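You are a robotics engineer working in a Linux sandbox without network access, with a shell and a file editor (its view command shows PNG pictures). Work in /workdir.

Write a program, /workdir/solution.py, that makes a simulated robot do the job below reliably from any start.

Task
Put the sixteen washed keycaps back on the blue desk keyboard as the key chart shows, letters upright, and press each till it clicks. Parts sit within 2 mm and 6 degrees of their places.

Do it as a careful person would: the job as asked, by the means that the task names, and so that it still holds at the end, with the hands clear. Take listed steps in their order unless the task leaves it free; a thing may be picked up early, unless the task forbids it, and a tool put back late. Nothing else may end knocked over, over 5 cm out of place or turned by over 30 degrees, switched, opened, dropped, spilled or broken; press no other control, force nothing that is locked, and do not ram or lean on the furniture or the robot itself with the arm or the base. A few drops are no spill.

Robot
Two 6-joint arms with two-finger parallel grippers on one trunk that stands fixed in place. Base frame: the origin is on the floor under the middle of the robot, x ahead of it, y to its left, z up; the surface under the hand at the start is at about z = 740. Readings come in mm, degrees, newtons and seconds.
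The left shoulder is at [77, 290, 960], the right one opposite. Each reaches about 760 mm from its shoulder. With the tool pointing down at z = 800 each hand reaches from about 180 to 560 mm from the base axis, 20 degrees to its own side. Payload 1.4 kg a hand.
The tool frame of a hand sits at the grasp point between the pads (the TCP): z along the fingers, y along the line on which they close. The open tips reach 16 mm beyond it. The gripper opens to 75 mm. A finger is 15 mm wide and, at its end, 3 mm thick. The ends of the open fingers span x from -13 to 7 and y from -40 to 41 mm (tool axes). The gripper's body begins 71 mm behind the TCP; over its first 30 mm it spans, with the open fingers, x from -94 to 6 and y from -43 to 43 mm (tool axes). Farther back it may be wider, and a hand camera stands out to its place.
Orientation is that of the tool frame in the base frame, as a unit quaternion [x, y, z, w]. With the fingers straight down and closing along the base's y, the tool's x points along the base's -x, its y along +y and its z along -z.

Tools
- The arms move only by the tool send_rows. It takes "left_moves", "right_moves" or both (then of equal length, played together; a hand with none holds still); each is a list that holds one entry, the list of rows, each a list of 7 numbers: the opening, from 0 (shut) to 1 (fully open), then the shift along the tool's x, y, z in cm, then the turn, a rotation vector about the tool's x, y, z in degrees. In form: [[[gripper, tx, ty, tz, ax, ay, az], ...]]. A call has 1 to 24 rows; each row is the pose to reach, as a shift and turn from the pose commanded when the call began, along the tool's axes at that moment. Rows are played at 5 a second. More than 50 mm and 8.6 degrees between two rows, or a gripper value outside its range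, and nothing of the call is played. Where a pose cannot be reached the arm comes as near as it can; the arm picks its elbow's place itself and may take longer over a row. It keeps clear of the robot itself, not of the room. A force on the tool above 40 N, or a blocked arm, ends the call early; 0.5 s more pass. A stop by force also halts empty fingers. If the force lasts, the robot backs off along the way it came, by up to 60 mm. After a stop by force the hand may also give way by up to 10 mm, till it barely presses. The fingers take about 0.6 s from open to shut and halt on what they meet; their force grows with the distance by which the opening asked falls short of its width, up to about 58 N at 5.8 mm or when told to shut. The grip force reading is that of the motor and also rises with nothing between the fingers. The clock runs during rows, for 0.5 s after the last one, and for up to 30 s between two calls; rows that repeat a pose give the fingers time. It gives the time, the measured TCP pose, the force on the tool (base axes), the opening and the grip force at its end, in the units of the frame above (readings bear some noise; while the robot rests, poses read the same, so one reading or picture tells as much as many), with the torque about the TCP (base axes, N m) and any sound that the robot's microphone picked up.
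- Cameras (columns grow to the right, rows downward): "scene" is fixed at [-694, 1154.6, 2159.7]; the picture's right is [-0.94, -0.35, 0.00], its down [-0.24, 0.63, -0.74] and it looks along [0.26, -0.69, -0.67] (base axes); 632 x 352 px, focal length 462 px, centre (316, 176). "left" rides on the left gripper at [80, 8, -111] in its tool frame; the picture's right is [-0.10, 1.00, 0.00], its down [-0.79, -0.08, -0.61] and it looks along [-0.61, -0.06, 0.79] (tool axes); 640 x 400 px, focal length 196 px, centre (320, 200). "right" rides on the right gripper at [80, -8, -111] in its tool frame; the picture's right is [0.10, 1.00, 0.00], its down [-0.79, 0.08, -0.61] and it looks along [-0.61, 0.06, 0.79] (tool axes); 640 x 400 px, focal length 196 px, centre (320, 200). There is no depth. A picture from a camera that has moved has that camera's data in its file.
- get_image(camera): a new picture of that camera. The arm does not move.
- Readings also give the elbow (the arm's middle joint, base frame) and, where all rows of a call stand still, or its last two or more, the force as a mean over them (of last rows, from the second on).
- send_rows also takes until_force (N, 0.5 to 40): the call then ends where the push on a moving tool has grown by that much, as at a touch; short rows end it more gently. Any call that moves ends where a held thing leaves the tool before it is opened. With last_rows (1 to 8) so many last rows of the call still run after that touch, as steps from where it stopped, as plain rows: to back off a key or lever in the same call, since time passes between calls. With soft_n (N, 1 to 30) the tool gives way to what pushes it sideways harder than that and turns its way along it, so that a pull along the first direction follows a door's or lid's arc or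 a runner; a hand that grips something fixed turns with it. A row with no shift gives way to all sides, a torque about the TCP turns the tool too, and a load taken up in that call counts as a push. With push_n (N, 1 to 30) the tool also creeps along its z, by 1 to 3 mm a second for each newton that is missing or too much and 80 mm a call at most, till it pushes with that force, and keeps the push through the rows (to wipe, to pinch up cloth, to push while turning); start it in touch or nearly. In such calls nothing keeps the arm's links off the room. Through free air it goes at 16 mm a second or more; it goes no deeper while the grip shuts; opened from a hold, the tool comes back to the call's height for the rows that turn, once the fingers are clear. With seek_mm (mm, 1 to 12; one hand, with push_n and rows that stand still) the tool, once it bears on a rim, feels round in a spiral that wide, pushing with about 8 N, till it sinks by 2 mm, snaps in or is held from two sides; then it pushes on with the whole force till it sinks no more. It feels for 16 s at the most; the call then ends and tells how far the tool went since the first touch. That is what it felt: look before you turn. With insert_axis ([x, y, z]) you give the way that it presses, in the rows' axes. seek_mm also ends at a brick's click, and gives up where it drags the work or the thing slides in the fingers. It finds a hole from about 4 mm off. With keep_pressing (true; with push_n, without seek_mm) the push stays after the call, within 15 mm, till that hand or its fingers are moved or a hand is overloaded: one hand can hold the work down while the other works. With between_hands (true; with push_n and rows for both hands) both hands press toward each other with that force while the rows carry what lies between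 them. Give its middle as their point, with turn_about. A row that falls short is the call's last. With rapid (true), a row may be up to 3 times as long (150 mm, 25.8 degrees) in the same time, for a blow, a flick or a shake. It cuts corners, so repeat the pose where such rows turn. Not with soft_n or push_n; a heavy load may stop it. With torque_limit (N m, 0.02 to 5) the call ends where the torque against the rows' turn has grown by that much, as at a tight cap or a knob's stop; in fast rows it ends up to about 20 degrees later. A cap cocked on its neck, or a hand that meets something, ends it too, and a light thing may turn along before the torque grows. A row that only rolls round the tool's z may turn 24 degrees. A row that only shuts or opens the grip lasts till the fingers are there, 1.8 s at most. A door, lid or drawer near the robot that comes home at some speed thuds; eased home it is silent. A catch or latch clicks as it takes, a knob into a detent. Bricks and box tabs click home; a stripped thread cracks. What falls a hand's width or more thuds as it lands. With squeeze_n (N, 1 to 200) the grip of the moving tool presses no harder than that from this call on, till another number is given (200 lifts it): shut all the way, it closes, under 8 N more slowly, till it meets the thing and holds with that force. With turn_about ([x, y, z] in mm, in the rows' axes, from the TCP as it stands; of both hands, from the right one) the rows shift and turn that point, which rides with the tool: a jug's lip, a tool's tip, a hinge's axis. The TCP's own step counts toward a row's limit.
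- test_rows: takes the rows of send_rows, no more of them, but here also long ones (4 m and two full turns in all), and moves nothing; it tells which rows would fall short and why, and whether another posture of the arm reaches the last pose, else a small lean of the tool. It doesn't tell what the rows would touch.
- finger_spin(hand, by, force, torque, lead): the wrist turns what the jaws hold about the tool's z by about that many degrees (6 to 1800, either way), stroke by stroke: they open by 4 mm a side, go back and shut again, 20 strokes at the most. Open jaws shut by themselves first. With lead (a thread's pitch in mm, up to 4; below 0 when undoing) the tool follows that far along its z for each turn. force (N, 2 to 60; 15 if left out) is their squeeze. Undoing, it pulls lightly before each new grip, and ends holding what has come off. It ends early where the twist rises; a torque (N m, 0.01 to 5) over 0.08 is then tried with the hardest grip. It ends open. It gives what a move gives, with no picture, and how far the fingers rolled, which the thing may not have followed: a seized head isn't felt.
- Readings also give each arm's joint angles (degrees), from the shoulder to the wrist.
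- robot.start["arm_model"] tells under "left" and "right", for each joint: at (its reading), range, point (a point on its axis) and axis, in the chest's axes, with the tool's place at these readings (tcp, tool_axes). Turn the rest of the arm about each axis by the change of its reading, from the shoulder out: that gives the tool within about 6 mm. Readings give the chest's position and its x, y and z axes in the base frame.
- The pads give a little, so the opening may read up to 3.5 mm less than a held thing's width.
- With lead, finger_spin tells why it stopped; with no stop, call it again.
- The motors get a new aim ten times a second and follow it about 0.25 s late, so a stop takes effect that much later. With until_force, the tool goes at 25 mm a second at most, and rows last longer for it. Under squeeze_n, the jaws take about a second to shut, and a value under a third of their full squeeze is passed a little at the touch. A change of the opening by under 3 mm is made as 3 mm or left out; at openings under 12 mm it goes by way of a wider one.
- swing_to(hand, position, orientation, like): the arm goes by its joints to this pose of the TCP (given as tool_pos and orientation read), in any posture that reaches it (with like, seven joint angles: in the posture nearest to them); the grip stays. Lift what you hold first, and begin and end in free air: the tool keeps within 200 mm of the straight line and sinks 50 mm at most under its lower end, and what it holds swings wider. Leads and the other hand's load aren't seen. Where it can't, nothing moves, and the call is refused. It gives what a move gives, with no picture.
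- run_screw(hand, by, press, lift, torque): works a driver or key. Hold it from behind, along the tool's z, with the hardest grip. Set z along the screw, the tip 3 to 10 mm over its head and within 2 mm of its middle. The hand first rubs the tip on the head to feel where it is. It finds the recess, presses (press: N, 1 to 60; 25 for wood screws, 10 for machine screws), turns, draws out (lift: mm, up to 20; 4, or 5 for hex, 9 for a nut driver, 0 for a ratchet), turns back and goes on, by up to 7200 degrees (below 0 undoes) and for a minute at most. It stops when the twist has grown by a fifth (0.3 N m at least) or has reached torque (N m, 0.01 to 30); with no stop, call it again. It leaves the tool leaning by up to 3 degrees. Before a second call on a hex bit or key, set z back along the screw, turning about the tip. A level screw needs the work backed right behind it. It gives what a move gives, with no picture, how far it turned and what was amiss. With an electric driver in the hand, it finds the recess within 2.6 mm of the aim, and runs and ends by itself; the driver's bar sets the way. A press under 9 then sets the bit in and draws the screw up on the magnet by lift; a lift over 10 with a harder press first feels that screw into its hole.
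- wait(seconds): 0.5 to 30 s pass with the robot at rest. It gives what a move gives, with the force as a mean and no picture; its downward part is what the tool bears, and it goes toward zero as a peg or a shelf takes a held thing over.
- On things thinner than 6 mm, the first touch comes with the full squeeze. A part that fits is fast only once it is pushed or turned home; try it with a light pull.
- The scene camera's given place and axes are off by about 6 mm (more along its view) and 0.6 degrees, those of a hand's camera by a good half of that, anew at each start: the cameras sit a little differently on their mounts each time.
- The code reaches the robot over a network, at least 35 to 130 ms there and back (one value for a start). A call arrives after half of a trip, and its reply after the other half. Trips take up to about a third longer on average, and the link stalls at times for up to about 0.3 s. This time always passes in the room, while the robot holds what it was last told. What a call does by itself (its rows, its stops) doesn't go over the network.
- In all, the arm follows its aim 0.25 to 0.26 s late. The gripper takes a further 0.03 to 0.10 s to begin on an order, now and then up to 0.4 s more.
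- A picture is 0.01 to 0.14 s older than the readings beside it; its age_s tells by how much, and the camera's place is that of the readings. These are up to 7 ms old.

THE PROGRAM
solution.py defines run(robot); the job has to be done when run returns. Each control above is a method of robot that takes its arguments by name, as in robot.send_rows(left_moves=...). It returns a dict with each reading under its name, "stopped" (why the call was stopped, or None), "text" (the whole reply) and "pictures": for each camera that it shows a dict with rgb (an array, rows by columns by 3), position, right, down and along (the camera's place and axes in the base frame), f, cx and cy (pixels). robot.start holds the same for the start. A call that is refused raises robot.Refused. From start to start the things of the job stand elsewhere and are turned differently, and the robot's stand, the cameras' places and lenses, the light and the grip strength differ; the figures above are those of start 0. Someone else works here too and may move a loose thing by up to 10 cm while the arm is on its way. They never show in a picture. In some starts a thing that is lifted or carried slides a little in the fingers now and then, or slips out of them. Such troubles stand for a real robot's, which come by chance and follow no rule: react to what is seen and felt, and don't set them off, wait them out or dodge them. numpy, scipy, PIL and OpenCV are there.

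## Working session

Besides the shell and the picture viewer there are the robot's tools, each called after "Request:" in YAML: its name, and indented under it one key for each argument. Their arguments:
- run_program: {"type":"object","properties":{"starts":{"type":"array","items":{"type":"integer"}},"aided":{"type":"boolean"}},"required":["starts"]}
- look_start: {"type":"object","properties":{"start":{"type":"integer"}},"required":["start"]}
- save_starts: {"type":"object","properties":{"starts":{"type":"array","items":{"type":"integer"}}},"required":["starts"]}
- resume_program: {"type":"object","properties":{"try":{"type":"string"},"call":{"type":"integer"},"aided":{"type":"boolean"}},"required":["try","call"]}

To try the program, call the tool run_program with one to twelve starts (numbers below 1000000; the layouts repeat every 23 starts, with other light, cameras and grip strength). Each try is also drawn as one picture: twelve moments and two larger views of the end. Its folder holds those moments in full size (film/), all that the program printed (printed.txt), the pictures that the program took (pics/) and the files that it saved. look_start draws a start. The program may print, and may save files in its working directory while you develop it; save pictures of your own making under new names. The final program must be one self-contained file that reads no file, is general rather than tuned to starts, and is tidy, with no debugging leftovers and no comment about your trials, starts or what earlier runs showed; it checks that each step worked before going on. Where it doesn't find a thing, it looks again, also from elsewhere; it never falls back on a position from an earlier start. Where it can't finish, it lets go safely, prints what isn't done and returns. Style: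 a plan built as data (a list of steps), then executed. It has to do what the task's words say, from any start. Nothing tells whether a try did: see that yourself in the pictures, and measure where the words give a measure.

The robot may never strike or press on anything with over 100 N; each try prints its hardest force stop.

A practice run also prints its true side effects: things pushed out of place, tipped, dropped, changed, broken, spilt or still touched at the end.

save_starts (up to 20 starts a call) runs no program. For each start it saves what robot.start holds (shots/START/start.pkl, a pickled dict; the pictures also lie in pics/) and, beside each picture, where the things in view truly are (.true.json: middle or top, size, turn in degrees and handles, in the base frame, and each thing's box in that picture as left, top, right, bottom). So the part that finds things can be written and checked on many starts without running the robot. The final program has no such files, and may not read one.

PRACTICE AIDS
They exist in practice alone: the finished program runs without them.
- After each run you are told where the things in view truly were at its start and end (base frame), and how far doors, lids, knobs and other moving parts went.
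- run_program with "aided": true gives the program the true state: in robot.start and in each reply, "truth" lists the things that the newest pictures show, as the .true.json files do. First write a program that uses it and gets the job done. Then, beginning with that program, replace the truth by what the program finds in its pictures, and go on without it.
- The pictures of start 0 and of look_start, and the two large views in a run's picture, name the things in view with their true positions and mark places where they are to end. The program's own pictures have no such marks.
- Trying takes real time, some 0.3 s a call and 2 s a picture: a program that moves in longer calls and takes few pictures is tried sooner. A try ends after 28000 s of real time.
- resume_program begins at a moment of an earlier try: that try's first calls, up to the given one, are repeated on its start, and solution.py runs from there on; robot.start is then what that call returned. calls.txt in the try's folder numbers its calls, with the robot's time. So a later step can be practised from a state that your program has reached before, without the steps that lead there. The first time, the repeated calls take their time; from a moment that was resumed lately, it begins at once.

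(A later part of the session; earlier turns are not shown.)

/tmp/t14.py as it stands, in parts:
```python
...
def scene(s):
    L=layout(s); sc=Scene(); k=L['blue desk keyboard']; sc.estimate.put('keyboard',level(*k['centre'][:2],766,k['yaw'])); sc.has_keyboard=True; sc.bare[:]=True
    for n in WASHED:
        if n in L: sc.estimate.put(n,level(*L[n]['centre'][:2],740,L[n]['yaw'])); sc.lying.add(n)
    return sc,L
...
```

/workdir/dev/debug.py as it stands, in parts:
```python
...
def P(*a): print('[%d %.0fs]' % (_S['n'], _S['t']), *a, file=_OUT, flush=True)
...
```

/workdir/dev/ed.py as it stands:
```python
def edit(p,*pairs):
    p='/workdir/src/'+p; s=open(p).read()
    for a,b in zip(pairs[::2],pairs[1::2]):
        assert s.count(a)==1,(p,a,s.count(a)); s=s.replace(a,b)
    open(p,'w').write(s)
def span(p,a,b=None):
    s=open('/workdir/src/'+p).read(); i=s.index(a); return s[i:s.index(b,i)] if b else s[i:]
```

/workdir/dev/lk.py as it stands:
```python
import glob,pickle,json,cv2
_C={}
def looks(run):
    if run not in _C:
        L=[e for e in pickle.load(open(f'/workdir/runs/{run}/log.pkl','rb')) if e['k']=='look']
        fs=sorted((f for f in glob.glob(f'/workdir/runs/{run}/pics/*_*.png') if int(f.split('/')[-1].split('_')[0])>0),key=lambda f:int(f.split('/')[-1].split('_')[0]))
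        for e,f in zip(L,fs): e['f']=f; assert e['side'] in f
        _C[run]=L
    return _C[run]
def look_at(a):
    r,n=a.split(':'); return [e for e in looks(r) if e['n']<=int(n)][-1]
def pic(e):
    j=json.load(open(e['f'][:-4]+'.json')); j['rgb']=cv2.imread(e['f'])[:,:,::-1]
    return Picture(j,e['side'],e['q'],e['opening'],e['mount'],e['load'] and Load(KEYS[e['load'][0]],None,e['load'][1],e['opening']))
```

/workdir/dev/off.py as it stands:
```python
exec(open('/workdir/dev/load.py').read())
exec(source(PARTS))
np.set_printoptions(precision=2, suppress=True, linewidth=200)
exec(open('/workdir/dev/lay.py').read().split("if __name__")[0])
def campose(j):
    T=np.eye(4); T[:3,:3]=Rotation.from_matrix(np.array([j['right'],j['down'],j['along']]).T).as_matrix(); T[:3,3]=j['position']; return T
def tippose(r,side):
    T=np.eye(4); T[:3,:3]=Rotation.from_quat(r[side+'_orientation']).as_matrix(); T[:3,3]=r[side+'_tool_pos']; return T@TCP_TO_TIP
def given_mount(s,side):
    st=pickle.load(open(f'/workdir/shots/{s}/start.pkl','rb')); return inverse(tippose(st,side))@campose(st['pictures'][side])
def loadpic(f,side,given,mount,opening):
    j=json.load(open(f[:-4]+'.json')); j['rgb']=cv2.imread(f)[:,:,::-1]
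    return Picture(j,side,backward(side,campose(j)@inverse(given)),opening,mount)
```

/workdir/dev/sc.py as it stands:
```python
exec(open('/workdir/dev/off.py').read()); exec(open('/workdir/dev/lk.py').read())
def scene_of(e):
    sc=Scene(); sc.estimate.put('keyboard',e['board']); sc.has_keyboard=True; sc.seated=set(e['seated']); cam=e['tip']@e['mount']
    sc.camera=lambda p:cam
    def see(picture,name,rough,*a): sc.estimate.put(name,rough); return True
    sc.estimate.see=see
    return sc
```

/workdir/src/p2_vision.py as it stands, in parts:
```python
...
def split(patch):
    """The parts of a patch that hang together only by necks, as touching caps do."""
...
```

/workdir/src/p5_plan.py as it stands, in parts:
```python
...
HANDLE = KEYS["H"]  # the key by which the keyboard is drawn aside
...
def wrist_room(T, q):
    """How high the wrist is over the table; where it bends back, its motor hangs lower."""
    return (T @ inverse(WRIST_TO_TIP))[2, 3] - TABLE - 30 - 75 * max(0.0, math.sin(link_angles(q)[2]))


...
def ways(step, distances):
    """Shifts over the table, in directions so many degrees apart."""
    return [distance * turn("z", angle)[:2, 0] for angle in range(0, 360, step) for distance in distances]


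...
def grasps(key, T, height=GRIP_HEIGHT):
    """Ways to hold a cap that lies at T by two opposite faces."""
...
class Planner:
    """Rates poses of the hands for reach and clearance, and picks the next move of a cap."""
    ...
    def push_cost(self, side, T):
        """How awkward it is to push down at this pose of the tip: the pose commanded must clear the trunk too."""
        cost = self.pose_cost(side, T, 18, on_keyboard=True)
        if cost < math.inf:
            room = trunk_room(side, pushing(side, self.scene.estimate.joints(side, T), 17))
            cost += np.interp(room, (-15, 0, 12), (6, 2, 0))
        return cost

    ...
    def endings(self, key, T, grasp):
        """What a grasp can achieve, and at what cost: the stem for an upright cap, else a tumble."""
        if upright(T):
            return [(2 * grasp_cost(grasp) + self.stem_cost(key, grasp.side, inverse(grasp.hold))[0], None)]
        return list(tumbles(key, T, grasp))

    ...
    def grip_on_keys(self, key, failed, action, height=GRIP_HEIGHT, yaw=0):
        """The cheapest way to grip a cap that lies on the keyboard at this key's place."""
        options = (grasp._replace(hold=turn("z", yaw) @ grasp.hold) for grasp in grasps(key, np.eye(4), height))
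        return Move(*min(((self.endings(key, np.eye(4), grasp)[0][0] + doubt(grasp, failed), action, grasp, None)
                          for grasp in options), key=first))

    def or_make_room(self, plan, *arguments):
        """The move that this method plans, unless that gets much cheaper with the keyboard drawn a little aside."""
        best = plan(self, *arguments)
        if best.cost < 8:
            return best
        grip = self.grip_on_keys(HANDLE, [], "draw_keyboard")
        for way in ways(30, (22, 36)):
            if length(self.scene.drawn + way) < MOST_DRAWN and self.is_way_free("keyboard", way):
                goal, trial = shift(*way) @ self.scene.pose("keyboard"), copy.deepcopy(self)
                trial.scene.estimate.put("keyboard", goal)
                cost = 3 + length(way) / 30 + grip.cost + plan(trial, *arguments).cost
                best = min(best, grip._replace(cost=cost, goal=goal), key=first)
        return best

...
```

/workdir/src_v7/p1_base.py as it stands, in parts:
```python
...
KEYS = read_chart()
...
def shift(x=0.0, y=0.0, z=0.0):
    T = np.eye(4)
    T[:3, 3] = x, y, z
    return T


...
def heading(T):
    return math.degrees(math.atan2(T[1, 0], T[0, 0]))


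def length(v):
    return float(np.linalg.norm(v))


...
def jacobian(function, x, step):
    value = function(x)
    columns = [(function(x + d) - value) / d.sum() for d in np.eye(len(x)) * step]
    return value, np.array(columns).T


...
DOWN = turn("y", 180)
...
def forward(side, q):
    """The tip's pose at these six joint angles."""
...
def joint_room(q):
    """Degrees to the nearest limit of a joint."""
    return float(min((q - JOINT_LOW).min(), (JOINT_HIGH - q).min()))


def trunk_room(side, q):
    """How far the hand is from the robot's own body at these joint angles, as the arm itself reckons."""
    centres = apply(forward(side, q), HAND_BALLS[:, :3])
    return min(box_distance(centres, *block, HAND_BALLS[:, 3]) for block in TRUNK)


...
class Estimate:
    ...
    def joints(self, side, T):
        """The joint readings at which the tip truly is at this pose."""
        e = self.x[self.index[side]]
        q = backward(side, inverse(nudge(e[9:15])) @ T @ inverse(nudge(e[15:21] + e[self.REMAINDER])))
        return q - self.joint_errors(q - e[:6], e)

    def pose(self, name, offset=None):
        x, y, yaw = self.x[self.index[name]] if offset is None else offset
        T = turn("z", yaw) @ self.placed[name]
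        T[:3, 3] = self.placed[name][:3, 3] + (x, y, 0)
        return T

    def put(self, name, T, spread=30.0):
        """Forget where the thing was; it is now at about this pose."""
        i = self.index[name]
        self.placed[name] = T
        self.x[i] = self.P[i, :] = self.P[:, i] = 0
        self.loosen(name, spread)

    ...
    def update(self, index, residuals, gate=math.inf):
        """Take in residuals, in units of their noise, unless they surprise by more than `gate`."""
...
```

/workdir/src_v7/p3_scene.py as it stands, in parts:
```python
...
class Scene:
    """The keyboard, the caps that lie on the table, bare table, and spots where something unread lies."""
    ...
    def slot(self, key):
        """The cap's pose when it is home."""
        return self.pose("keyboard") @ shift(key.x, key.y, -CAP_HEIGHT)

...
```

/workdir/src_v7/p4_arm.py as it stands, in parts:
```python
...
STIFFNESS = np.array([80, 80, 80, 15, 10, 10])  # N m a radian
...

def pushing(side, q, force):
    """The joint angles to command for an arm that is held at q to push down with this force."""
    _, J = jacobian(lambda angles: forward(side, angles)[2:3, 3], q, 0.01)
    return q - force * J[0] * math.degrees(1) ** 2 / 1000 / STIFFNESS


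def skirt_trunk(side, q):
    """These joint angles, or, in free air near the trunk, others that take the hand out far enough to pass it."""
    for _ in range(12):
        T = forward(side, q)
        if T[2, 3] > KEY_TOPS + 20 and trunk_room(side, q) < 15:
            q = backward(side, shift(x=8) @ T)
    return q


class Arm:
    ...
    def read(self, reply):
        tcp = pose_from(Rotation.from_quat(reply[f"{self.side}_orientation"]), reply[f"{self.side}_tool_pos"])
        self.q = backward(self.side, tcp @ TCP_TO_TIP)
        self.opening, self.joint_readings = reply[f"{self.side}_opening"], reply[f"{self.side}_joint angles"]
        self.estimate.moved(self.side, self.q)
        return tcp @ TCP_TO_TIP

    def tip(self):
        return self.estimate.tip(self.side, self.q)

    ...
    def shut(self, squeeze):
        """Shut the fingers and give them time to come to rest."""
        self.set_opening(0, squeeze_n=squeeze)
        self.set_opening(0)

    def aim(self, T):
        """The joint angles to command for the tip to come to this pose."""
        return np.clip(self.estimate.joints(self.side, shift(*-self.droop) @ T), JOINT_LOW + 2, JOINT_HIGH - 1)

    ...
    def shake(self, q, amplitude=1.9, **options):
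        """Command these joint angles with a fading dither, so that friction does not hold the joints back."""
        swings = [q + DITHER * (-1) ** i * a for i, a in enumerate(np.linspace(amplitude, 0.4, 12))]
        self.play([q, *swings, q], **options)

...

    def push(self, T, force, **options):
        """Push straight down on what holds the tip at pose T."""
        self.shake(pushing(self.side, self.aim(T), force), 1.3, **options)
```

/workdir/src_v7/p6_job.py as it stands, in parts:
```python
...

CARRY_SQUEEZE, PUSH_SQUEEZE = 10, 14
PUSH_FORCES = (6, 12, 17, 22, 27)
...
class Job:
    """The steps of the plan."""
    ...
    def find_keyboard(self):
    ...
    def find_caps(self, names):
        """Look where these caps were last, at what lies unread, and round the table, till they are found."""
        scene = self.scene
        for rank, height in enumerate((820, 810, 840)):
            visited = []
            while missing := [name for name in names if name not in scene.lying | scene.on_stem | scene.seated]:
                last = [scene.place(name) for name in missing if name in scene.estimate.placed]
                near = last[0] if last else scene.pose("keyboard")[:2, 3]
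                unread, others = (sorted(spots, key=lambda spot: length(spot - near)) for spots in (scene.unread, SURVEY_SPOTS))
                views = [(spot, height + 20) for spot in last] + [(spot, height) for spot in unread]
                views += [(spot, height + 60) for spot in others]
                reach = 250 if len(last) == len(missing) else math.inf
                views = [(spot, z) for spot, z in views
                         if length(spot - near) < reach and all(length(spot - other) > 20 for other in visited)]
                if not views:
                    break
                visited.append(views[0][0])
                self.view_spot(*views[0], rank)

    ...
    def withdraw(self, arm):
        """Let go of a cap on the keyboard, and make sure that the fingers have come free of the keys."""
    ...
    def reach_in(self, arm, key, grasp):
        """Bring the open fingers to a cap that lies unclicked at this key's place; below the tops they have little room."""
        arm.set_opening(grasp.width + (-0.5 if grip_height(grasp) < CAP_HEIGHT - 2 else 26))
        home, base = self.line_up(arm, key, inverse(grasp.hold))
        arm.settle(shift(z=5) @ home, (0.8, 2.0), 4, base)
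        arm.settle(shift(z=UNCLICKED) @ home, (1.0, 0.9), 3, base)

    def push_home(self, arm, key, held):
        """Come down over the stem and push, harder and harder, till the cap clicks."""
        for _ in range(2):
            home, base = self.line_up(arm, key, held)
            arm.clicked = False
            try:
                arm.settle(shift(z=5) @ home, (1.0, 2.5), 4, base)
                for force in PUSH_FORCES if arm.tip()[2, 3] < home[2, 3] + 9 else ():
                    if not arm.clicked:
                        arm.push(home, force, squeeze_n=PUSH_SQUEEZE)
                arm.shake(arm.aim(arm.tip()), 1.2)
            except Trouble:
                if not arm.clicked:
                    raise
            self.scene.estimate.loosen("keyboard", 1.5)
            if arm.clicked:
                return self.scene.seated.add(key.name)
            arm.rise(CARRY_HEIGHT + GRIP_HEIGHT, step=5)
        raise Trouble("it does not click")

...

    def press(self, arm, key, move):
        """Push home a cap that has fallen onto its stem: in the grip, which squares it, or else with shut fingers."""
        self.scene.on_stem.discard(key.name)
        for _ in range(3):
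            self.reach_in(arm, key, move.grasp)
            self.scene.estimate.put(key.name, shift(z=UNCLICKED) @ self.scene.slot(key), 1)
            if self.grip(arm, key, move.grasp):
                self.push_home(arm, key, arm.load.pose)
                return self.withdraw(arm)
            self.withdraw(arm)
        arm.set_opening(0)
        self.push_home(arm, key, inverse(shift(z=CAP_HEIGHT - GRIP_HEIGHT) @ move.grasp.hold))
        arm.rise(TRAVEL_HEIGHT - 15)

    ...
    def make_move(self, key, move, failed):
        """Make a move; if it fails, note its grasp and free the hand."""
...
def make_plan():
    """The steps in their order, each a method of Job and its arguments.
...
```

Request:
run_program:
  starts: [50]
  aided: true

```text
start 50: the program ran to its end; ended at 392 s after 160 calls; force stops 0; side effects: none; picture: runs/056_start50/film.png
truly, at the start (base frame, mm): blue desk keyboard middle [289.0, 2.0, 753.0], turned 38.0 degrees; three keycap middle [301.0, -249.0, 745.0], turned 63.0 degrees; seven keycap middle [595.0, 1.0, 745.0], turned 106.0 degrees; back keycap middle [386.0, -188.0, 745.0], turned 16.0 degrees; tab keycap middle [437.0, -387.0, 745.0], turned 55.0 degrees; letter w keycap middle [513.0, -220.0, 745.0], turned -95.0 degrees; letter r keycap middle [576.0, 351.0, 745.0], turned 115.0 degrees; letter y keycap middle [514.0, 237.0, 745.0], turned 151.0 degrees; letter p keycap middle [252.0, -166.0, 745.0], turned -77.0 degrees; letter d keycap middle [490.0, 304.0, 745.0], turned -115.0 degrees; letter g keycap middle [588.0, -67.0, 745.0], turned 117.0 degrees; letter k keycap middle [246.0, -204.0, 745.0], turned -63.0 degrees; enter keycap middle [495.0, 137.0, 745.0], turned -103.0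 degrees; letter c keycap middle [528.0, 47.0, 745.0], turned -103.0 degrees; letter b keycap middle [443.0, -309.0, 745.0], turned -151.0 degrees; letter m keycap middle [442.0, 256.0, 745.0], turned 94.0 degrees
truly, at the end (base frame, mm): blue desk keyboard middle [270.0, 7.0, 753.0], turned 37.0 degrees; three keycap middle [301.0, -249.0, 745.0], turned 63.0 degrees; seven keycap middle [595.0, 1.0, 745.0], turned 106.0 degrees; back keycap middle [386.0, -188.0, 745.0], turned 16.0 degrees; tab keycap middle [437.0, -387.0, 745.0], turned 55.0 degrees; letter w keycap middle [513.0, -220.0, 745.0], turned -95.0 degrees; letter r keycap middle [576.0, 351.0, 745.0], turned 115.0 degrees; letter y keycap middle [514.0, 237.0, 745.0], turned 151.0 degrees; letter p keycap middle [252.0, -166.0, 745.0], turned -77.0 degrees; letter d keycap middle [490.0, 304.0, 745.0], turned -115.0 degrees; letter g keycap middle [588.0, -67.0, 745.0], turned 117.0 degrees; letter k keycap middle [246.0, -204.0, 745.0], turned -63.0 degrees; enter keycap middle [495.0, 137.0, 745.0], turned -103.0 degrees; letter c keycap middle [528.0, 47.0, 745.0], turned -103.0 degrees; letter b keycap middle [443.0, -309.0, 745.0], turned -151.0 degrees; letter m keycap middle [442.0, 256.0, 745.0], turned 94.0 degrees
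```

```bash
cd /workdir; grep -h RESULT runs/056_start*/out.txt | cut -c1-170
```

```text
[68 126s] RESULT step 3.5 [1.9 1.5 0.2] [ 0.5  0.3 -0.2] [-1.5, -2.6, -0.8] 16.8
[69 130s] RESULT step 5.0 [2.6 2.1 0.1] [ 0.9  0.2 -0.2] [-4.3, -4.0, -0.3] 16.8
[70 133s] RESULT step 6.5 [3.5 2.7 0.4] [ 0.7  0.3 -0.1] [-5.9, -5.0, -0.5] 16.8
[71 136s] RESULT step 8.0 [5.5 3.6 1. ] [ 0.6  0.2 -0.3] [-6.4, -6.3, 0.6] 16.5
[72 140s] RESULT step 9.5 [50.2 37.6  6. ] [-10.7  -0.2   0.1] [-0.4, 0.8, 0.3] 17.4
[78 151s] RESULT 0 1 20 left p20 s0 w18 [0.8 0.6 0. ] ([289.0, 2.0, 753.0], 38.0, 0, [740.0, 766.0]) ([292.0, 5.0, 753.0], 38.0, 0, [740.0, 766.0])
[93 195s] RESULT step 3.5 [ 1.7 -2.7  1.1] [-0.5  0.2 -0.6] [-1.3, 3.3, -1.4] 17.4
[94 198s] RESULT step 3.5 [ 2.4 -2.5  1.2] [-1.1  0.1 -0.6] [-3.5, 3.0, -0.5] 17.4
[95 202s] RESULT step 5.0 [ 3.2 -2.8  1.7] [-1.4  0.1 -0.9] [-0.4, 1.2, -0.3] 17.4
[96 205s] RESULT step 6.5 [ 2.4 -3.7  1.6] [-1.4  0.2 -1. ] [-5.7, 6.5, -1.3] 17.4
[97 209s] RESULT step 8.0 [ 38.4 -43.2  15.7] [ 9.8 -0.3 -0.2] [-2.2, 2.0, -0.5] 17.1
[104 227s] RESULT 1 -1 20 left p-12 s0 w18 [ 0.6 -0.8 -0. ] ([292.0, 5.0, 753.0], 38.0, 0, [740.0, 766.0]) ([293.0, 5.0, 753.0], 38.0, 0, [740.0, 766.0])
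[118 268s] RESULT step 3.5 [-2.8 -2.4 -0.2] [-0.4  0.1  0.2] [4.9, 0.4, 1.4] 17.4
[119 271s] RESULT step 3.5 [-3.3 -2.4  0.3] [-1.   0.2  0. ] [3.5, 4.0, 0.6] 17.4
[120 274s] RESULT step 5.0 [-3.6 -2.7  0.5] [-1.3  0.2  0.2] [5.2, 3.2, 0.5] 17.4
[121 278s] RESULT step 6.5 [-4.5 -3.4  0.6] [-1.2  0.1  0.4] [5.0, 4.4, 1.8] 17.7
[122 281s] RESULT step 8.0 [-5.9 -4.5  1.1] [-0.8  0.4  0.2] [7.6, 3.9, -0.2] 17.7
[123 284s] RESULT step 9.5 [-11.   -7.9   2.3] [-0.1  0.2  0.1] [6.4, 6.2, 1.5] 18.0
[124 288s] RESULT step 9.5 [-15.5 -11.    2.8] [-0.   0.1  0.2] [7.0, 6.7, 2.5] 18.0
[125 291s] RESULT step 9.5 [-18.  -14.4   3.6] [-0.4 -0.1  0.3] [6.0, 9.3, 2.0] 18.0
[131 303s] RESULT 0 -1 20 left p20 s0 w18 [-0.8 -0.6 -0. ] ([293.0, 5.0, 753.0], 38.0, 0, [740.0, 766.0]) ([279.0, -5.0, 753.0], 38.0, 0, [740.0, 766.0])
[143 340s] RESULT step 3.5 [-1.3  2.4 -1.2] [ 0.2 -0.4  0.3] [3.8, -4.5, 0.8] 16.5
[144 343s] RESULT step 5.0 [-2.5  2.5 -1.5] [ 1.  -0.6  1. ] [3.4, -3.2, 1.4] 16.8
[145 347s] RESULT step 6.5 [-2.3  3.4 -1.6] [ 1.2 -0.3  1. ] [4.0, -5.1, -0.1] 16.8
[146 350s] RESULT step 8.0 [-2.7  4.2 -1.6] [ 1.2 -0.4  1. ] [4.8, -5.7, 0.7] 16.8
[147 354s] RESULT step 9.5 [-3.2  4.7 -1.6] [ 1.1 -0.4  1.2] [3.2, -5.0, 2.3] 17.1
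[148 357s] RESULT step 11.0 [-3.3  6.1 -1.9] [ 1.1 -0.4  1.6] [4.5, -6.9, 2.1] 17.1
[149 360s] RESULT step 12.5 [-5.5  7.6 -1.9] [ 0.8 -0.5  1.8] [6.1, -7.8, 2.3] 17.1
[150 364s] RESULT step 14.0 [-7.9 10.5 -2.2] [ 0.7 -0.4  1.8] [6.0, -7.5, 1.8] 17.1
[151 367s] RESULT step 14.0 [-9.9 13.8 -1.8] [ 0.7 -0.4  1.7] [4.9, -6.9, 2.9] 17.1
[152 370s] RESULT step 14.0 [-11.6  16.   -1.5] [ 1.1 -0.4  1.7] [7.5, -9.6, 3.4] 17.4
[153 374s] RESULT step 15.5 [-16.   19.2  -1.6] [ 0.6 -0.5  2. ] [8.7, -9.0, 2.9] 17.4
[160 392s] RESULT 1 1 20 left p-12 s0 w18 [-0.6  0.8  0. ] ([279.0, -5.0, 753.0], 38.0, 0, [740.0, 766.0]) ([270.0, 7.0, 753.0], 37.0, 0, [740.0, 766.0])
```

```bash
cd /workdir; cat > /tmp/e1.py <<'EOF'
exec(open('/workdir/dev/ed.py').read())
edit('p4_arm.py',span('p4_arm.py','def pushing','def skirt_trunk'),'''def pushing(side, q, force):
    """The joint angles to command for an arm that is held at q to push with this force (x, y, z)."""
    _, J = jacobian(lambda angles: forward(side, angles)[:3, 3], q, 0.01)
    return q + force @ J * math.degrees(1) ** 2 / 1000 / STIFFNESS


''',
span('p4_arm.py','    def push(self'),'''    def push(self, T, force, **options):
        """Push with this force (x, y, z) on what holds the tip at pose T."""
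        self.shake(pushing(self.side, self.aim(T), force), 1.3, **options)

    def haul(self, way):
        """Take a heavy thing in the grip this way over the table, by a force that grows till it slides."""
        start, ahead = self.tip(), np.r_[way, 0] / length(way)
        force, gone = 3.5, 0.0
        for _ in range(16):
            with contextlib.suppress(Trouble):  # a slight slip in the fingers ends a move
                self.push(shift(*ahead * (gone + 5)) @ start, force * ahead)
            before, gone = gone, (self.tip() - start)[:3, 3] @ ahead
            force += 1.5 * (gone < before + 3)
            if gone > length(way) - 2 or force > 16 or self.opening < 8:
                break
        self.shake(self.aim(self.tip()), 1.2)
''')
edit('p5_plan.py','pushing(side, self.scene.estimate.joints(side, T), 17))','pushing(side, self.scene.estimate.joints(side, T), (0, 0, -17)))',
'ways(30, (22, 36))','ways(30, (14, 25, 36))')
edit('p6_job.py','CARRY_SQUEEZE, PUSH_SQUEEZE = 10, 14','CARRY_SQUEEZE, PUSH_SQUEEZE, HAUL_SQUEEZE = 10, 14, 35',
'arm.push(home, force, squeeze_n','arm.push(home, (0, 0, -force), squeeze_n',
span('p6_job.py','        scene = self.scene\n        way = (move.goal - scene.pose("keyboard"))','    def press'),'''        scene = self.scene
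        way = (move.goal - scene.pose("keyboard"))[:2, 3]
        self.reach_in(arm, HANDLE, move.grasp)
        arm.shut(HAUL_SQUEEZE)
        before = arm.tip()
        arm.haul(way)
        way = (arm.tip() - before)[:2, 3]
        scene.drawn += way
        scene.estimate.put("keyboard", shift(*way) @ scene.pose("keyboard"))
        self.withdraw(arm)
        self.find_keyboard()

''')
EOF
python3 /tmp/e1.py; cat > dev/x10.py <<'EOF'
def _run(robot):
    job=Job(robot); sc=job.scene
    for step,*a in make_plan()[:5]: step(job,*a)
    for way in ((30,0),(0,25),(-25,0),(0,-25)):
        move=job.planner.grip_on_keys(HANDLE,[],'draw_keyboard')._replace(goal=shift(*way)@sc.pose('keyboard'))
        try: job.make_move(None,move,[])
        except Trouble as e: P('RESULT',e)
EOF
python3 dev/build.py dev/x10.py
```

```text
2171 lines
```

Request:
run_program:
  starts: [50,96]
  aided: true

```text
start 50: the program ran to its end; ended at 350 s after 164 calls; force stops 0; side effects: none; picture: runs/057_start50/film.png
truly, at the start (base frame, mm): blue desk keyboard middle [289.0, 2.0, 753.0], turned 38.0 degrees; three keycap middle [301.0, -249.0, 745.0], turned 63.0 degrees; seven keycap middle [595.0, 1.0, 745.0], turned 106.0 degrees; back keycap middle [386.0, -188.0, 745.0], turned 16.0 degrees; tab keycap middle [437.0, -387.0, 745.0], turned 55.0 degrees; letter w keycap middle [513.0, -220.0, 745.0], turned -95.0 degrees; letter r keycap middle [576.0, 351.0, 745.0], turned 115.0 degrees; letter y keycap middle [514.0, 237.0, 745.0], turned 151.0 degrees; letter p keycap middle [252.0, -166.0, 745.0], turned -77.0 degrees; letter d keycap middle [490.0, 304.0, 745.0], turned -115.0 degrees; letter g keycap middle [588.0, -67.0, 745.0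], turned 117.0 degrees; letter k keycap middle [246.0, -204.0, 745.0], turned -63.0 degrees; enter keycap middle [495.0, 137.0, 745.0], turned -103.0 degrees; letter c keycap middle [528.0, 47.0, 745.0], turned -103.0 degrees; letter b keycap middle [443.0, -309.0, 745.0], turned -151.0 degrees; letter m keycap middle [442.0, 256.0, 745.0], turned 94.0 degrees
truly, at the end (base frame, mm): blue desk keyboard middle [295.0, 4.0, 753.0], turned 38.0 degrees; seven keycap middle [595.0, 1.0, 745.0], turned 106.0 degrees; back keycap middle [386.0, -188.0, 745.0], turned 16.0 degrees; letter w keycap middle [513.0, -220.0, 745.0], turned -95.0 degrees; letter r keycap middle [576.0, 351.0, 745.0], turned 115.0 degrees; letter y keycap middle [514.0, 237.0, 745.0], turned 151.0 degrees; letter p keycap middle [252.0, -166.0, 745.0], turned -77.0 degrees; letter d keycap middle [490.0, 304.0, 745.0], turned -115.0 degrees; letter g keycap middle [588.0, -67.0, 745.0], turned 117.0 degrees; letter k keycap middle [246.0, -204.0, 745.0], turned -63.0 degrees; enter keycap middle [495.0, 137.0, 745.0], turned -103.0 degrees; letter m keycap middle [442.0, 256.0, 745.0], turned 94.0 degrees; space bar middle [504.0, -45.0, 745.0], turned -135.0 degrees; green lithium cell middle [408.0, 460.0, 754.0], turned 180.0 degrees; green lithium cell middle [408.0, 410.0, 754.0], turned 180.0 degrees; pink cell rest middle [408.0, 410.0, 744.0], turned -90.0 degrees

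start 96: the program ran to its end; ended at 382 s after 172 calls; force stops 0; side effects: none; picture: runs/057_start96/film.png
truly, at the start (base frame, mm): blue desk keyboard middle [289.0, 2.0, 753.0], turned 38.0 degrees; three keycap middle [301.0, -249.0, 745.0], turned 63.0 degrees; seven keycap middle [595.0, 0.0, 745.0], turned 105.0 degrees; back keycap middle [386.0, -188.0, 745.0], turned 16.0 degrees; tab keycap middle [437.0, -388.0, 745.0], turned 55.0 degrees; letter w keycap middle [513.0, -220.0, 745.0], turned -95.0 degrees; letter r keycap middle [576.0, 351.0, 745.0], turned 115.0 degrees; letter y keycap middle [514.0, 237.0, 745.0], turned 151.0 degrees; letter p keycap middle [252.0, -166.0, 745.0], turned -77.0 degrees; letter d keycap middle [490.0, 304.0, 745.0], turned -115.0 degrees; letter g keycap middle [588.0, -67.0, 745.0], turned 117.0 degrees; letter k keycap middle [246.0, -204.0, 745.0], turned -63.0 degrees; enter keycap middle [495.0, 137.0, 745.0], turned -103.0 degrees; letter c keycap middle [528.0, 46.0, 745.0], turned -103.0 degrees; letter b keycap middle [443.0, -309.0, 745.0], turned -151.0 degrees; letter m keycap middle [442.0, 256.0, 745.0], turned 94.0 degrees
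truly, at the end (base frame, mm): blue desk keyboard middle [302.0, 4.0, 753.0], turned 38.0 degrees; seven keycap middle [595.0, 0.0, 745.0], turned 105.0 degrees; back keycap middle [386.0, -188.0, 745.0], turned 16.0 degrees; letter w keycap middle [513.0, -220.0, 745.0], turned -95.0 degrees; letter r keycap middle [576.0, 351.0, 745.0], turned 115.0 degrees; letter y keycap middle [514.0, 237.0, 745.0], turned 151.0 degrees; letter d keycap middle [490.0, 304.0, 745.0], turned -115.0 degrees; letter g keycap middle [588.0, -67.0, 745.0], turned 117.0 degrees; enter keycap middle [495.0, 137.0, 745.0], turned -103.0 degrees; letter c keycap middle [528.0, 46.0, 745.0], turned -103.0 degrees; letter m keycap middle [442.0, 256.0, 745.0], turned 94.0 degrees; space bar middle [504.0, -45.0, 745.0], turned -135.0 degrees; green lithium cell middle [408.0, 460.0, 754.0], turned 180.0 degrees; green lithium cell middle [408.0, 410.0, 754.0], turned 180.0 degrees; pink cell rest middle [408.0, 410.0, 744.0], turned -90.0 degrees; green lithium cell middle [408.0, 360.0, 754.0], turned 0.0 degrees
```

```bash
cd /workdir; grep -h -E "RESULT|draw|!|X |push|STUCK" runs/057_start*/out.txt | cut -c1-150 | sed 's/, 0, .740.0, 766.0.//' | awk '/push/{i++; if(i%3) next} {print}'
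```

```text
[55 88s]   draw left p12 s0 w18 [30.  0.] ([289.0, 2.0, 753.0], 38.0)
[69 124s]     push [6.5 0.  0. ] off [-3.32  1.19  0.82] F [-6.9, -0.3, -1.6] open 14.4 False
[71 129s]    ! ['stopped in row 5 (left hand): the held thing left the tool; the commanded pose is now the measured one']
[80 143s]   drawn [58.33 -6.  ] ([299.0, 3.0, 753.0], 38.0)
[80 143s]   draw left p12 s0 w18 [ 0. 25.] ([299.0, 3.0, 753.0], 38.0)
[94 180s]     push [0.  3.5 0. ] off [-0.01 -4.85 -0.41] F [0.9, -3.7, -0.8] open 14.1 False
[97 190s]     push [0. 8. 0.] off [ 0.3  -4.14 -0.4 ] F [-1.9, -5.8, -0.3] open 14.1 False
[99 196s]    ! ['stopped in row 10 (left hand): the held thing left the tool; the commanded pose is now the measured one']
[108 211s]   drawn [64.03 13.8 ] ([299.0, 5.0, 753.0], 38.0)
[108 211s]   draw left p12 s0 w18 [-25.   0.] ([299.0, 5.0, 753.0], 38.0)
[123 252s]     push [-5.  0.  0.] off [4.31 0.1  0.45] F [4.6, 1.4, -0.1] open 14.1 False
[126 262s]     push [-9.5  0.   0. ] off [ 0.88 -0.29  1.35] F [7.8, 1.7, 3.6] open 13.8 False
[127 264s]    ! ['stopped in row 3 (left hand): the held thing left the tool; the commanded pose is now the measured one']
[136 280s]   drawn [25.34  9.8 ] ([295.0, 5.0, 753.0], 38.0)
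[136 280s]   draw left p12 s0 w18 [  0. -25.] ([295.0, 5.0, 753.0], 38.0)
[153 325s]     push [ 0.  -6.5  0. ] off [-0.95  4.14  1.29] F [-0.3, 5.8, -1.0] open 13.8 False
[154 329s]    ! ['stopped in row 13 (left hand): the held thing left the tool; the commanded pose is now the measured one']
[164 350s]   drawn [ 26.96 -40.95] ([295.0, 4.0, 753.0], 38.0)
[55 87s]   draw left p12 s0 w18 [30.  0.] ([289.0, 2.0, 753.0], 38.0)
[72 133s]     push [6.5 0.  0. ] off [-3.26  1.4  -0.05] F [-4.9, -1.3, -1.4] open 14.4 False
[74 138s]    ! ['stopped in row 5 (left hand): the held thing left the tool; the commanded pose is now the measured one']
[83 156s]   drawn [65.   -5.25] ([305.0, 3.0, 753.0], 38.0)
[83 156s]   draw left p12 s0 w18 [ 0. 25.] ([305.0, 3.0, 753.0], 38.0)
[100 203s]     push [0.  3.5 0. ] off [ 0.16 -5.03 -0.41] F [0.5, -3.8, 0.2] open 14.2 False
[103 213s]     push [0. 8. 0.] off [ 0.59 -3.54 -0.5 ] F [-1.1, -7.5, 0.0] open 14.0 False
[105 220s]    ! ['stopped in row 14 (left hand): the held thing left the tool; the commanded pose is now the measured one']
[114 236s]   drawn [68.82 25.02] ([306.0, 7.0, 753.0], 38.0)
[114 236s]   draw left p12 s0 w18 [-25.   0.] ([306.0, 7.0, 753.0], 38.0)
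[131 284s]     push [-3.5  0.   0. ] off [ 4.81 -0.52  0.39] F [6.1, -2.1, 0.3] open 14.0 False
[134 294s]     push [-8.  0.  0.] off [ 4.32 -0.64  0.19] F [7.4, 1.1, 1.2] open 14.0 False
[136 300s]    ! ['stopped in row 6 (left hand): the held thing left the tool; the commanded pose is now the measured one']
[145 316s]   drawn [11.39 21.09] ([302.0, 7.0, 753.0], 38.0)
[145 316s]   draw left p12 s0 w18 [  0. -25.] ([302.0, 7.0, 753.0], 38.0)
[161 357s]     push [ 0. -5.  0.] off [-1.62  4.51  0.65] F [0.2, 7.9, -1.5] open 14.0 False
[163 362s]    ! ['stopped in row 3 (left hand): the held thing left the tool; the commanded pose is now the measured one']
[172 382s]   drawn [ 16.4 -38.4] ([302.0, 4.0, 753.0], 38.0)
```

```bash
cd /workdir; cat dev/t6.py | head -30; cat > /tmp/g3.py <<'EOF'
exec(open('/workdir/dev/sc.py').read())
def load_scene(run):
    d=pickle.load(open(f'/workdir/runs/{run}/scene.pkl','rb')); sc=Scene()
    for k,v in d.items():
        if k=='estimate': sc.estimate.__dict__.update(v)
        else: setattr(sc,k,v)
    return sc
if __name__=='__main__':
  for run in sorted(glob.glob('/workdir/runs/0[45]*_start*')):
    n=int(run.split('start')[1]); run=run.split('/')[-1]
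    if n%23!=4 or not glob.glob(f'/workdir/runs/{run}/scene.pkl'): continue
    sc=load_scene(run); pl=Planner(sc); key=KEYS['Tab']; print(run,sc.slot(key)[:3,3])
    rows=[]
    for g in grasps(key,np.eye(4)):
        T=sc.slot(key)@g.hold; q=sc.estimate.joints(g.side,T); 
        if joint_room(q)<3: continue
        r=[trunk_room(g.side,sc.estimate.joints(g.side,shift(z=z)@T)) for z in (0,13,15)]+[trunk_room(g.side,pushing(g.side,q,(0,0,-17)))]
        rows.append((-r[2],g.side,g.pitch,g.width,round(heading(T@DOWN)),np.round(r),round(joint_room(q)),round(wrist_room(T,q)),forward(g.side,q)[:3,3].round(),round(pl.endings(key,np.eye(4),g)[0][0],1)))
    for r in sorted(rows,key=first)[:5]: print('  ',*r[1:])
EOF
python3 /tmp/g3.py
```

```text
exec(open('/workdir/dev/off.py').read())
import time
for s in range(23):
    L=layout(s); sc=Scene(); k=L['blue desk keyboard']; sc.estimate.put('keyboard',level(*k['centre'][:2],766,k['yaw'])); sc.has_keyboard=True; sc.bare[:]=True
    for n in WASHED:
        if n in L: sc.estimate.put(n,level(*L[n]['centre'][:2],740,L[n]['yaw'])); sc.lying.add(n)
    pl=Planner(sc); o=[]; t=time.time()
    for n in WASHED:
        if n not in L: continue
        d=''
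        for i in range(4):
            try: m=pl.next_move(KEYS[n],[])
            except Trouble: d+='FAIL'; break
            d+=('DRAG%s'%(m.goal-sc.pose(n))[:2,3].round() if m.action=='drag' else '')+'%s%d%s '%(m.grasp.side[0],m.grasp.pitch,'s%d'%m.grasp.skew if m.grasp.skew else '')
            if m.goal is None: break
            if m.action=='draw_keyboard': w=(m.goal-sc.pose('keyboard'))[:2,3]; d+='DRAW%s '%w.round(); sc.drawn+=w; sc.estimate.put('keyboard',m.goal); continue
            sc.estimate.put(n,m.goal)
        sc.lying.discard(n)
        if 'DRA' in d or 's' in d or 'FAIL' in d or '4' in d: o.append(f'{n}:{d.strip()}')
    print(s,'%.0fs'%(time.time()-t),' | '.join(o))
045_start27 [160.53 -61.88 755.  ]
   left -37 18.0 37 [ 8. -2. -3. -4.] 30 113 [170. -67. 769.] 374.7
   right -37 18.0 37 [ 5. -2. -4.  4.] 19 75 [162. -55. 762.] 380.5
   left -33 18.0 37 [ 7. -3. -4. -7.] 28 124 [169. -68. 768.] inf
   right -33 18.0 37 [ 2. -3. -5.  4.] 24 89 [162. -55. 762.] inf
   left -27 18.0 37 [ 6. -4. -5. -7.] 26 137 [169. -68. 768.] inf
051_start27 [160.71 -62.01 755.  ]
   left -37 18.0 37 [ 6. -2. -3. -1.] 30 113 [171. -69. 772.] 369.9
   left -33 18.0 37 [ 5. -3. -4. -4.] 29 124 [171. -70. 772.] 380.0
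   right -37 18.0 37 [ 5. -2. -4.  4.] 19 74 [162. -55. 762.] inf
   left -27 18.0 37 [ 4. -4. -5. -4.] 26 137 [170. -70. 771.] inf
   right -33 18.0 37 [ 2. -3. -5.  4.] 23 88 [162. -55. 762.] inf
051_start50 [161.17 -62.29 755.  ]
   left -37 18.0 37 [ 7. -2. -3. -3.] 30 113 [171. -68. 770.] 365.3
   left -33 18.0 37 [ 7. -2. -3. -6.] 29 124 [170. -69. 770.] 375.6
   right -37 18.0 37 [ 6. -2. -4.  4.] 19 75 [163. -55. 762.] 379.6
   left -27 18.0 37 [ 6. -4. -4. -6.] 26 137 [170. -69. 769.] inf
   right -33 18.0 37 [ 3. -3. -5.  4.] 23 89 [163. -54. 762.] inf
053_start27 [161.13 -62.55 755.  ]
   left -37 18.0 37 [ 7. -1. -2. -2.] 30 113 [172. -68. 771.] 357.2
   left -33 18.0 37 [ 7. -2. -3. -5.] 29 124 [171. -69. 770.] 367.3
   left -27 18.0 37 [ 6. -3. -4. -6.] 26 137 [171. -69. 770.] inf
   left -20 18.0 37 [ 2. -4. -5. -7.] 23 150 [170. -69. 769.] inf
   right -37 18.0 37 [ 5. -4. -6.  5.] 18 74 [161. -57. 764.] inf
053_start50 [161.46 -61.68 755.  ]
   right -37 18.0 37 [ 7.  1. -1.  3.] 20 76 [164. -51. 759.] 338.9
   left -37 18.0 37 [ 6. -2. -2. -1.] 31 113 [172. -69. 772.] 360.2
   right -33 18.0 37 [ 4. -1. -2.  2.] 24 90 [164. -51. 760.] 359.1
   left -33 18.0 37 [ 6. -2. -3. -4.] 29 124 [171. -69. 772.] 370.7
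   left -27 18.0 37 [ 5. -4. -4. -4.] 26 137 [171. -69. 771.] inf
053_start73 [161.08 -62.05 755.  ]
   left -37 18.0 37 [ 6. -0. -0.  2.] 31 113 [174. -73. 775.] 329.5
   left -33 18.0 37 [ 5. -1. -1. -1.] 29 124 [174. -73. 775.] 339.5
   left -27 18.0 37 [ 4. -2. -2. -2.] 26 137 [173. -74. 774.] 354.7
   left -20 18.0 37 [ 3. -3. -3. -3.] 23 150 [172. -74. 773.] 373.0
   left -12 18.0 37 [-4. -5. -5. -7.] 20 162 [171. -74. 772.] inf
053_start96 [160.73 -63.27 755.  ]
   right -37 18.0 37 [ 6. -0. -2.  3.] 20 75 [164. -53. 760.] 353.4
   right -33 18.0 37 [ 3. -1. -3.  3.] 24 89 [163. -52. 761.] 370.2
   left -37 18.0 37 [ 5. -3. -4. -2.] 30 113 [170. -69. 772.] inf
   left -33 18.0 37 [ 5. -4. -5. -4.] 28 124 [170. -69. 771.] inf
   right -27 18.0 37 [-2. -3. -5.  7.] 31 109 [163. -52. 761.] inf
```

```bash
cd /workdir; for r in 045_start27 051_start27 051_start50; do echo "#### $r"; awk '/== seat/{p=($0 ~ /seat Tab/)} p' runs/$r/out.txt | grep -v -E "see |view|load |feel" | cut -c1-175 | awk '/insert$|press$/{c=14} /move|X |OK|pick/{print; next} c>0{print; c--}' | head -48; done
```

```text
#### 045_start27
[137 248s]   move 11.3 carry right p12 s0 w18 ([330.0, -120.0, 740.0], 0)
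[432 943s]   move 11.2 carry right p12 s0 w18 ([330.0, -120.0, 740.0], 0)
[432 943s]   pick Tab right p12 s0 w18 [ 416. -391.  740.] 55 tilt 0
[449 979s]   move 8.0 insert left p-27 s0 w18 stem
[450 983s]   pick Tab left p-27 s0 w18 [ 330. -120.  740.] 55 tilt 0
[460 1003s]   insert
[461 1006s]    ! ["left hand out of reach, approached as far as the arm can: row 9 (row 9: the arm would meet the robot's body; short by 8.0 mm and 1.0 degrees)"]
[462 1006s]   X line_up Trouble the hand can no longer reach the stem
[462 1006s]   set down [360. -60. 740.] 55
[463 1006s]     anchor True
[466 1012s]     settle True [-1.54  0.43  0.3 ] droop [-0.54  0.15 -1.39]
[467 1016s]     settle True [ 0.57  0.74 -0.07] droop [-0.34  0.41 -1.42]
[471 1022s]   move 10.0 insert left p-27 s0 w18 stem
[471 1022s]   pick Tab left p-27 s0 w18 [360. -60. 740.] 55 tilt 0
[475 1031s]     settle True [ 0.66  0.88 -0.01] droop [-0.11  0.72 -1.42]
[477 1034s]     settle True [-0.08  0.98 -0.16] droop [-0.14  1.06 -1.48]
[480 1037s]     shut 14.6
[480 1037s]     grip 14.6 [-1.04 -0.02  0.29 -0.1   0.16  0.  ]
[481 1039s]   insert
[482 1042s]    ! ["left hand out of reach, approached as far as the arm can: row 9 (row 9: the arm would meet the robot's body; short by 4.0 mm and 0.0 degrees)"]
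[484 1043s]    ! ["left hand out of reach, approached as far as the arm can: row 1 (row 1: the arm would meet the robot's body; short by 9.0 mm and 0.0 degrees)"]
[485 1043s]    ! ["left hand out of reach, approached as far as the arm can: row 1 (row 1: the arm would meet the robot's body; short by 8.0 mm and 0.0 degrees)"]
[486 1044s]    ! ["left hand out of reach, approached as far as the arm can: row 1 (row 1: the arm would meet the robot's body; short by 6.0 mm and 0.0 degrees)"]
[486 1044s]     settle False [ 5.36 -1.25  9.85] droop [10.   -1.69 10.  ]
[488 1045s]    ! ["left hand out of reach, approached as far as the arm can: row 1 (row 1: the arm would meet the robot's body; short by 3.0 mm and 0.0 degrees)"]
[489 1046s]    ! ["left hand out of reach, approached as far as the arm can: row 2 (row 2: the arm would meet the robot's body; short by 11.0 mm and 3.0 degrees)"]
[490 1047s]    ! ["left hand out of reach, approached as far as the arm can: row 2 (row 2: the arm would meet the robot's body; short by 10.0 mm and 3.0 degrees)"]
[490 1047s]     settle False [ 5.77 -1.41  9.92] droop [10.   -4.63 10.  ]
[492 1049s]    ! ["left hand out of reach, approached as far as the arm can: row 6 (row 6: the arm would meet the robot's body; short by 6.0 mm and 1.0 degrees)"]
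[493 1050s]    ! ["left hand out of reach, approached as far as the arm can: row 4 (row 4: the arm would meet the robot's body; short by 9.0 mm and 2.0 degrees)"]
[494 1051s]    ! ["left hand out of reach, approached as far as the arm can: row 3 (row 3: the arm would meet the robot's body; short by 17.0 mm and 4.0 degrees)"]
[494 1051s]     settle False [3.92 0.11 5.57] droop [10.   -4.97 10.  ]
[511 1086s]   X line_up Trouble the hand does not come to rest over the stem
[522 1107s]   move 11.8 insert left p-20 s0 w18 stem
[522 1107s]   pick Tab left p-20 s0 w18 [ 330. -120.  740.] 55 tilt 0
[542 1146s]   insert
[542 1146s]   X line_up Trouble the hand can no longer reach the stem
[543 1147s]   set down [420. -30. 740.] -155
[547 1158s]     settle True [ 0.19  0.61 -0.28] droop [-0.48  0.81 -0.85]
[548 1162s]     settle True [ 0.07 -0.02 -0.19] droop [-0.46  0.8  -0.91]
[552 1168s]   move 4.2 drag right p0 s0 w0 ([405.0, -4.0, 740.0], 0)
[554 1178s]   drag right p0 s0 w0 [420. -30.] [405.  -4.]
[559 1192s]     settle True [ 0.65 -0.92 -1.07] droop [-0.48 -0.22 -1.47]
[561 1196s]     settle True [ 0.45 -0.56 -0.39] droop [-0.32 -0.41 -1.61]
[562 1196s]     lost Tab [103. -85. -26.]
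[563 1199s]     settle True [-0.01  1.27  0.3 ] droop [-0.32  0.03 -1.5 ]
[564 1202s]     settle True [-0.01 -0.72  0.85] droop [-0.33 -0.22 -1.21]
[565 1206s]     settle True [ 0.55  0.3  -0.71] droop [-0.13 -0.12 -1.46]
#### 051_start27
[117 212s]   move 16.6 insert right p-33 s0 w18 stem
[432 956s]   move 20.5 carry right p12 s0 w18 ([330.0, -120.0, 740.0], 0)
[572 1273s]   move 20.7 carry right p12 s0 w18 ([330.0, -120.0, 740.0], 0)
[572 1273s]   pick Tab right p12 s0 w18 [ 413. -393.  740.] 54 tilt 0
[589 1308s]   move 17.5 insert left p-27 s0 w18 stem
[590 1312s]   pick Tab left p-27 s0 w18 [ 330. -120.  740.] 54 tilt 0
[601 1336s]   insert
[602 1338s]    ! ["left hand out of reach, approached as far as the arm can: row 9 (row 9: the arm would meet the robot's body; short by 5.0 mm and 0.0 degrees)"]
[603 1338s]   X line_up Trouble the hand can no longer reach the stem
[603 1338s]   set down [330. 180. 740.] 54
[604 1339s]     anchor True
[607 1346s]     settle True [-2.05  1.14 -0.74] droop [-0.72  0.4  -1.76]
[608 1349s]     settle True [0.32 0.09 0.4 ] droop [-0.6   0.43 -1.62]
[612 1356s]   move 19.4 insert left p-27 s0 w18 stem
[612 1356s]   pick Tab left p-27 s0 w18 [330. 180. 740.] 54 tilt 0
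[616 1364s]     settle True [-0.4   0.41  1.06] droop [-0.75  0.57 -1.25]
[618 1367s]     settle True [-0.17 -0.54 -0.12] droop [-0.81  0.38 -1.29]
[621 1370s]     shut 14.6
[621 1370s]     grip 14.6 [ 0.43 -0.08  0.29 -0.45 -0.13 -0.  ]
[622 1373s]   insert
[623 1376s]    ! ["left hand out of reach, approached as far as the arm can: row 12 (row 12: the arm would meet the robot's body; short by 7.0 mm and 0.0 degrees)"]
[624 1376s]   X line_up Trouble the hand can no longer reach the stem
[624 1376s]   set down [360. -60. 740.] -156
[625 1376s]     anchor True
[629 1387s]     settle True [-0.38  1.09  0.59] droop [-0.13  0.38 -1.29]
[630 1390s]     settle True [0.54 0.07 0.32] droop [ 0.06  0.41 -1.18]
[634 1396s]   move 23.7 insert left p-33 s0 w18 stem
[634 1396s]   pick Tab left p-33 s0 w18 [360. -60. 740.] -156 tilt 0
[638 1405s]     settle True [0.13 0.38 0.75] droop [ 0.1   0.54 -0.92]
[645 1425s]     settle False [ 1.23 -2.09 12.17] droop [ 5.27 -9.28 10.  ]
[652 1446s]     settle False [ 0.02 -2.2  14.49] droop [  9.02 -10.    10.  ]
[659 1466s]     settle False [ 0.07 -1.86 14.64] droop [ 10. -10.  10.]
[660 1466s]   X close_in Trouble the hand does not get down to it
[661 1468s]   move 22.9 insert left p-20 s0 w18 stem
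[661 1468s]   pick Tab left p-20 s0 w18 [359. -60. 740.] -156 tilt 0
[667 1483s]     settle True [-1.32  0.43  0.59] droop [ 0.67  0.79 -0.01]
[671 1493s]     settle True [ 0.38 -0.16  0.66] droop [-0.48  1.56 -1.98]
[674 1497s]     shut 14.0
[674 1497s]     grip 14.0 [-0.12  0.08 -1.03  0.42 -0.16  0.  ]
[675 1499s]   insert
[675 1499s]   X line_up Trouble the hand can no longer reach the stem
[676 1500s]   set down [420. -30. 740.] -156
[679 1504s]     settle True [ 0.75  1.06 -0.97] droop [-0.22  1.93 -2.32]
[680 1508s]     settle True [ 0.27 -0.41  0.52] droop [-0.13  1.79 -2.14]
[684 1514s]   move 27.0 insert left p-33 s0 w18 stem
[684 1514s]   pick Tab left p-33 s0 w18 [420. -30. 740.] -156 tilt 0
[689 1526s]     settle True [-1.01  0.69 -2.3 ] droop [ 0.01  1.15 -0.96]
[691 1530s]     settle True [ 0.36 -1.01  0.58] droop [ 0.14  0.8  -0.76]
#### 051_start50
[101 169s]   move 16.7 insert right p-33 s0 w18 stem
[451 1044s]   move 20.6 carry right p12 s0 w18 ([300.0, -150.0, 740.0], 0)
[645 1521s]   move 20.5 carry right p12 s0 w18 ([330.0, -120.0, 740.0], 0)
[645 1521s]   pick Tab right p12 s0 w18 [ 413. -392.  740.] 55 tilt 0
[668 1580s]   move 17.3 insert left p-27 s0 w18 stem
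[669 1584s]   pick Tab left p-27 s0 w18 [ 330. -120.  740.] 55 tilt 0
[694 1650s]   insert
[694 1650s]   X line_up Trouble the hand can no longer reach the stem
[695 1651s]   set down [390. -60. 740.] -156
[701 1672s]     settle True [ 0.8  -2.5   0.69] droop [ 0.93  0.71 -6.36]
[702 1675s]     settle True [ 0.79 -2.44 -0.36] droop [ 1.2  -0.14 -6.49]
[706 1682s]   move 19.2 insert left p-27 s0 w18 stem
[706 1682s]   pick Tab left p-27 s0 w18 [390. -60. 740.] -156 tilt 0
[710 1690s]     settle True [-0.33  0.34  0.33] droop [ 1.09 -0.02 -6.37]
[715 1704s]     settle True [-0.1  -1.13 -0.54] droop [ 0.7   1.55 -7.35]
[718 1707s]     shut 14.7
[718 1707s]     grip 14.7 [-0.24  0.01  0.51  0.08 -0.12  0.  ]
[719 1710s]   insert
[721 1717s]    ! ["left hand out of reach, approached as far as the arm can: row 5 (row 5: the arm would meet the robot's body; short by 5.0 mm and 2.0 degrees)"]
[724 1722s]    ! ["left hand out of reach, approached as far as the arm can: row 2 (row 2: the arm would meet the robot's body; short by 7.0 mm and 2.0 degrees)"]
[725 1723s]    ! ["left hand out of reach, approached as far as the arm can: row 2 (row 2: the arm would meet the robot's body; short by 9.0 mm and 2.0 degrees)"]
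[725 1723s]     settle False [ 2.11  1.45 -0.67] droop [ 6.55  4.95 -8.1 ]
[726 1723s]   X line_up Trouble the hand can no longer reach the stem
[726 1723s]     anchor False
[727 1724s]    ! ["left hand out of reach, approached as far as the arm can: row 2 (row 2: the arm would meet the robot's body; short by 5.0 mm and 0.0 degrees)"]
[727 1724s]   set down [330. 180. 740.] 25
[728 1725s]     anchor True
[731 1732s]     settle True [-1.14  0.05  0.85] droop [-0.4   0.02 -1.2 ]
[735 1745s]     settle False [0.44 0.22 2.  ] droop [-0.22  0.47  1.28]
[739 1753s]   move 21.4 insert left p-27 s0 w18 stem
[739 1753s]   pick Tab left p-27 s0 w18 [330. 180. 740.] 25 tilt 0
[744 1766s]     settle True [ 0.63  0.15 -0.34] droop [-1.45  0.86 -0.95]
[746 1769s]     settle True [ 0.26  0.05 -0.24] droop [-1.36  0.88 -1.04]
[749 1773s]     shut 14.7
[750 1775s]   insert
[751 1778s]    ! ["left hand out of reach, approached as far as the arm can: row 12 (row 12: the arm would meet the robot's body; short by 3.0 mm and 0.0 degrees)"]
[752 1778s]   X line_up Trouble the hand can no longer reach the stem
[752 1778s]   set down [390. 180. 740.] 55
[753 1779s]     anchor True
[756 1786s]     settle True [-1.17  0.99 -0.27] droop [-0.41  0.34 -1.6 ]
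[758 1793s]     settle True [ 0.59 -1.03  0.55] droop [-0.08  0.15 -0.69]
[762 1800s]   move 23.4 insert left p-27 s0 w18 stem
[762 1800s]   pick Tab left p-27 s0 w18 [390. 180. 740.] 55 tilt 0
[766 1808s]     settle True [-1.49  0.34 -0.97] droop [-0.6   0.27 -1.03]
[769 1815s]     settle True [-0.81  0.69 -0.49] droop [-0.49  0.51 -0.5 ]
[772 1818s]     shut 14.4
[772 1818s]     grip 14.4 [-0.04 -0.04 -0.15 -0.2  -0.05 -0.  ]
[773 1821s]   insert
```

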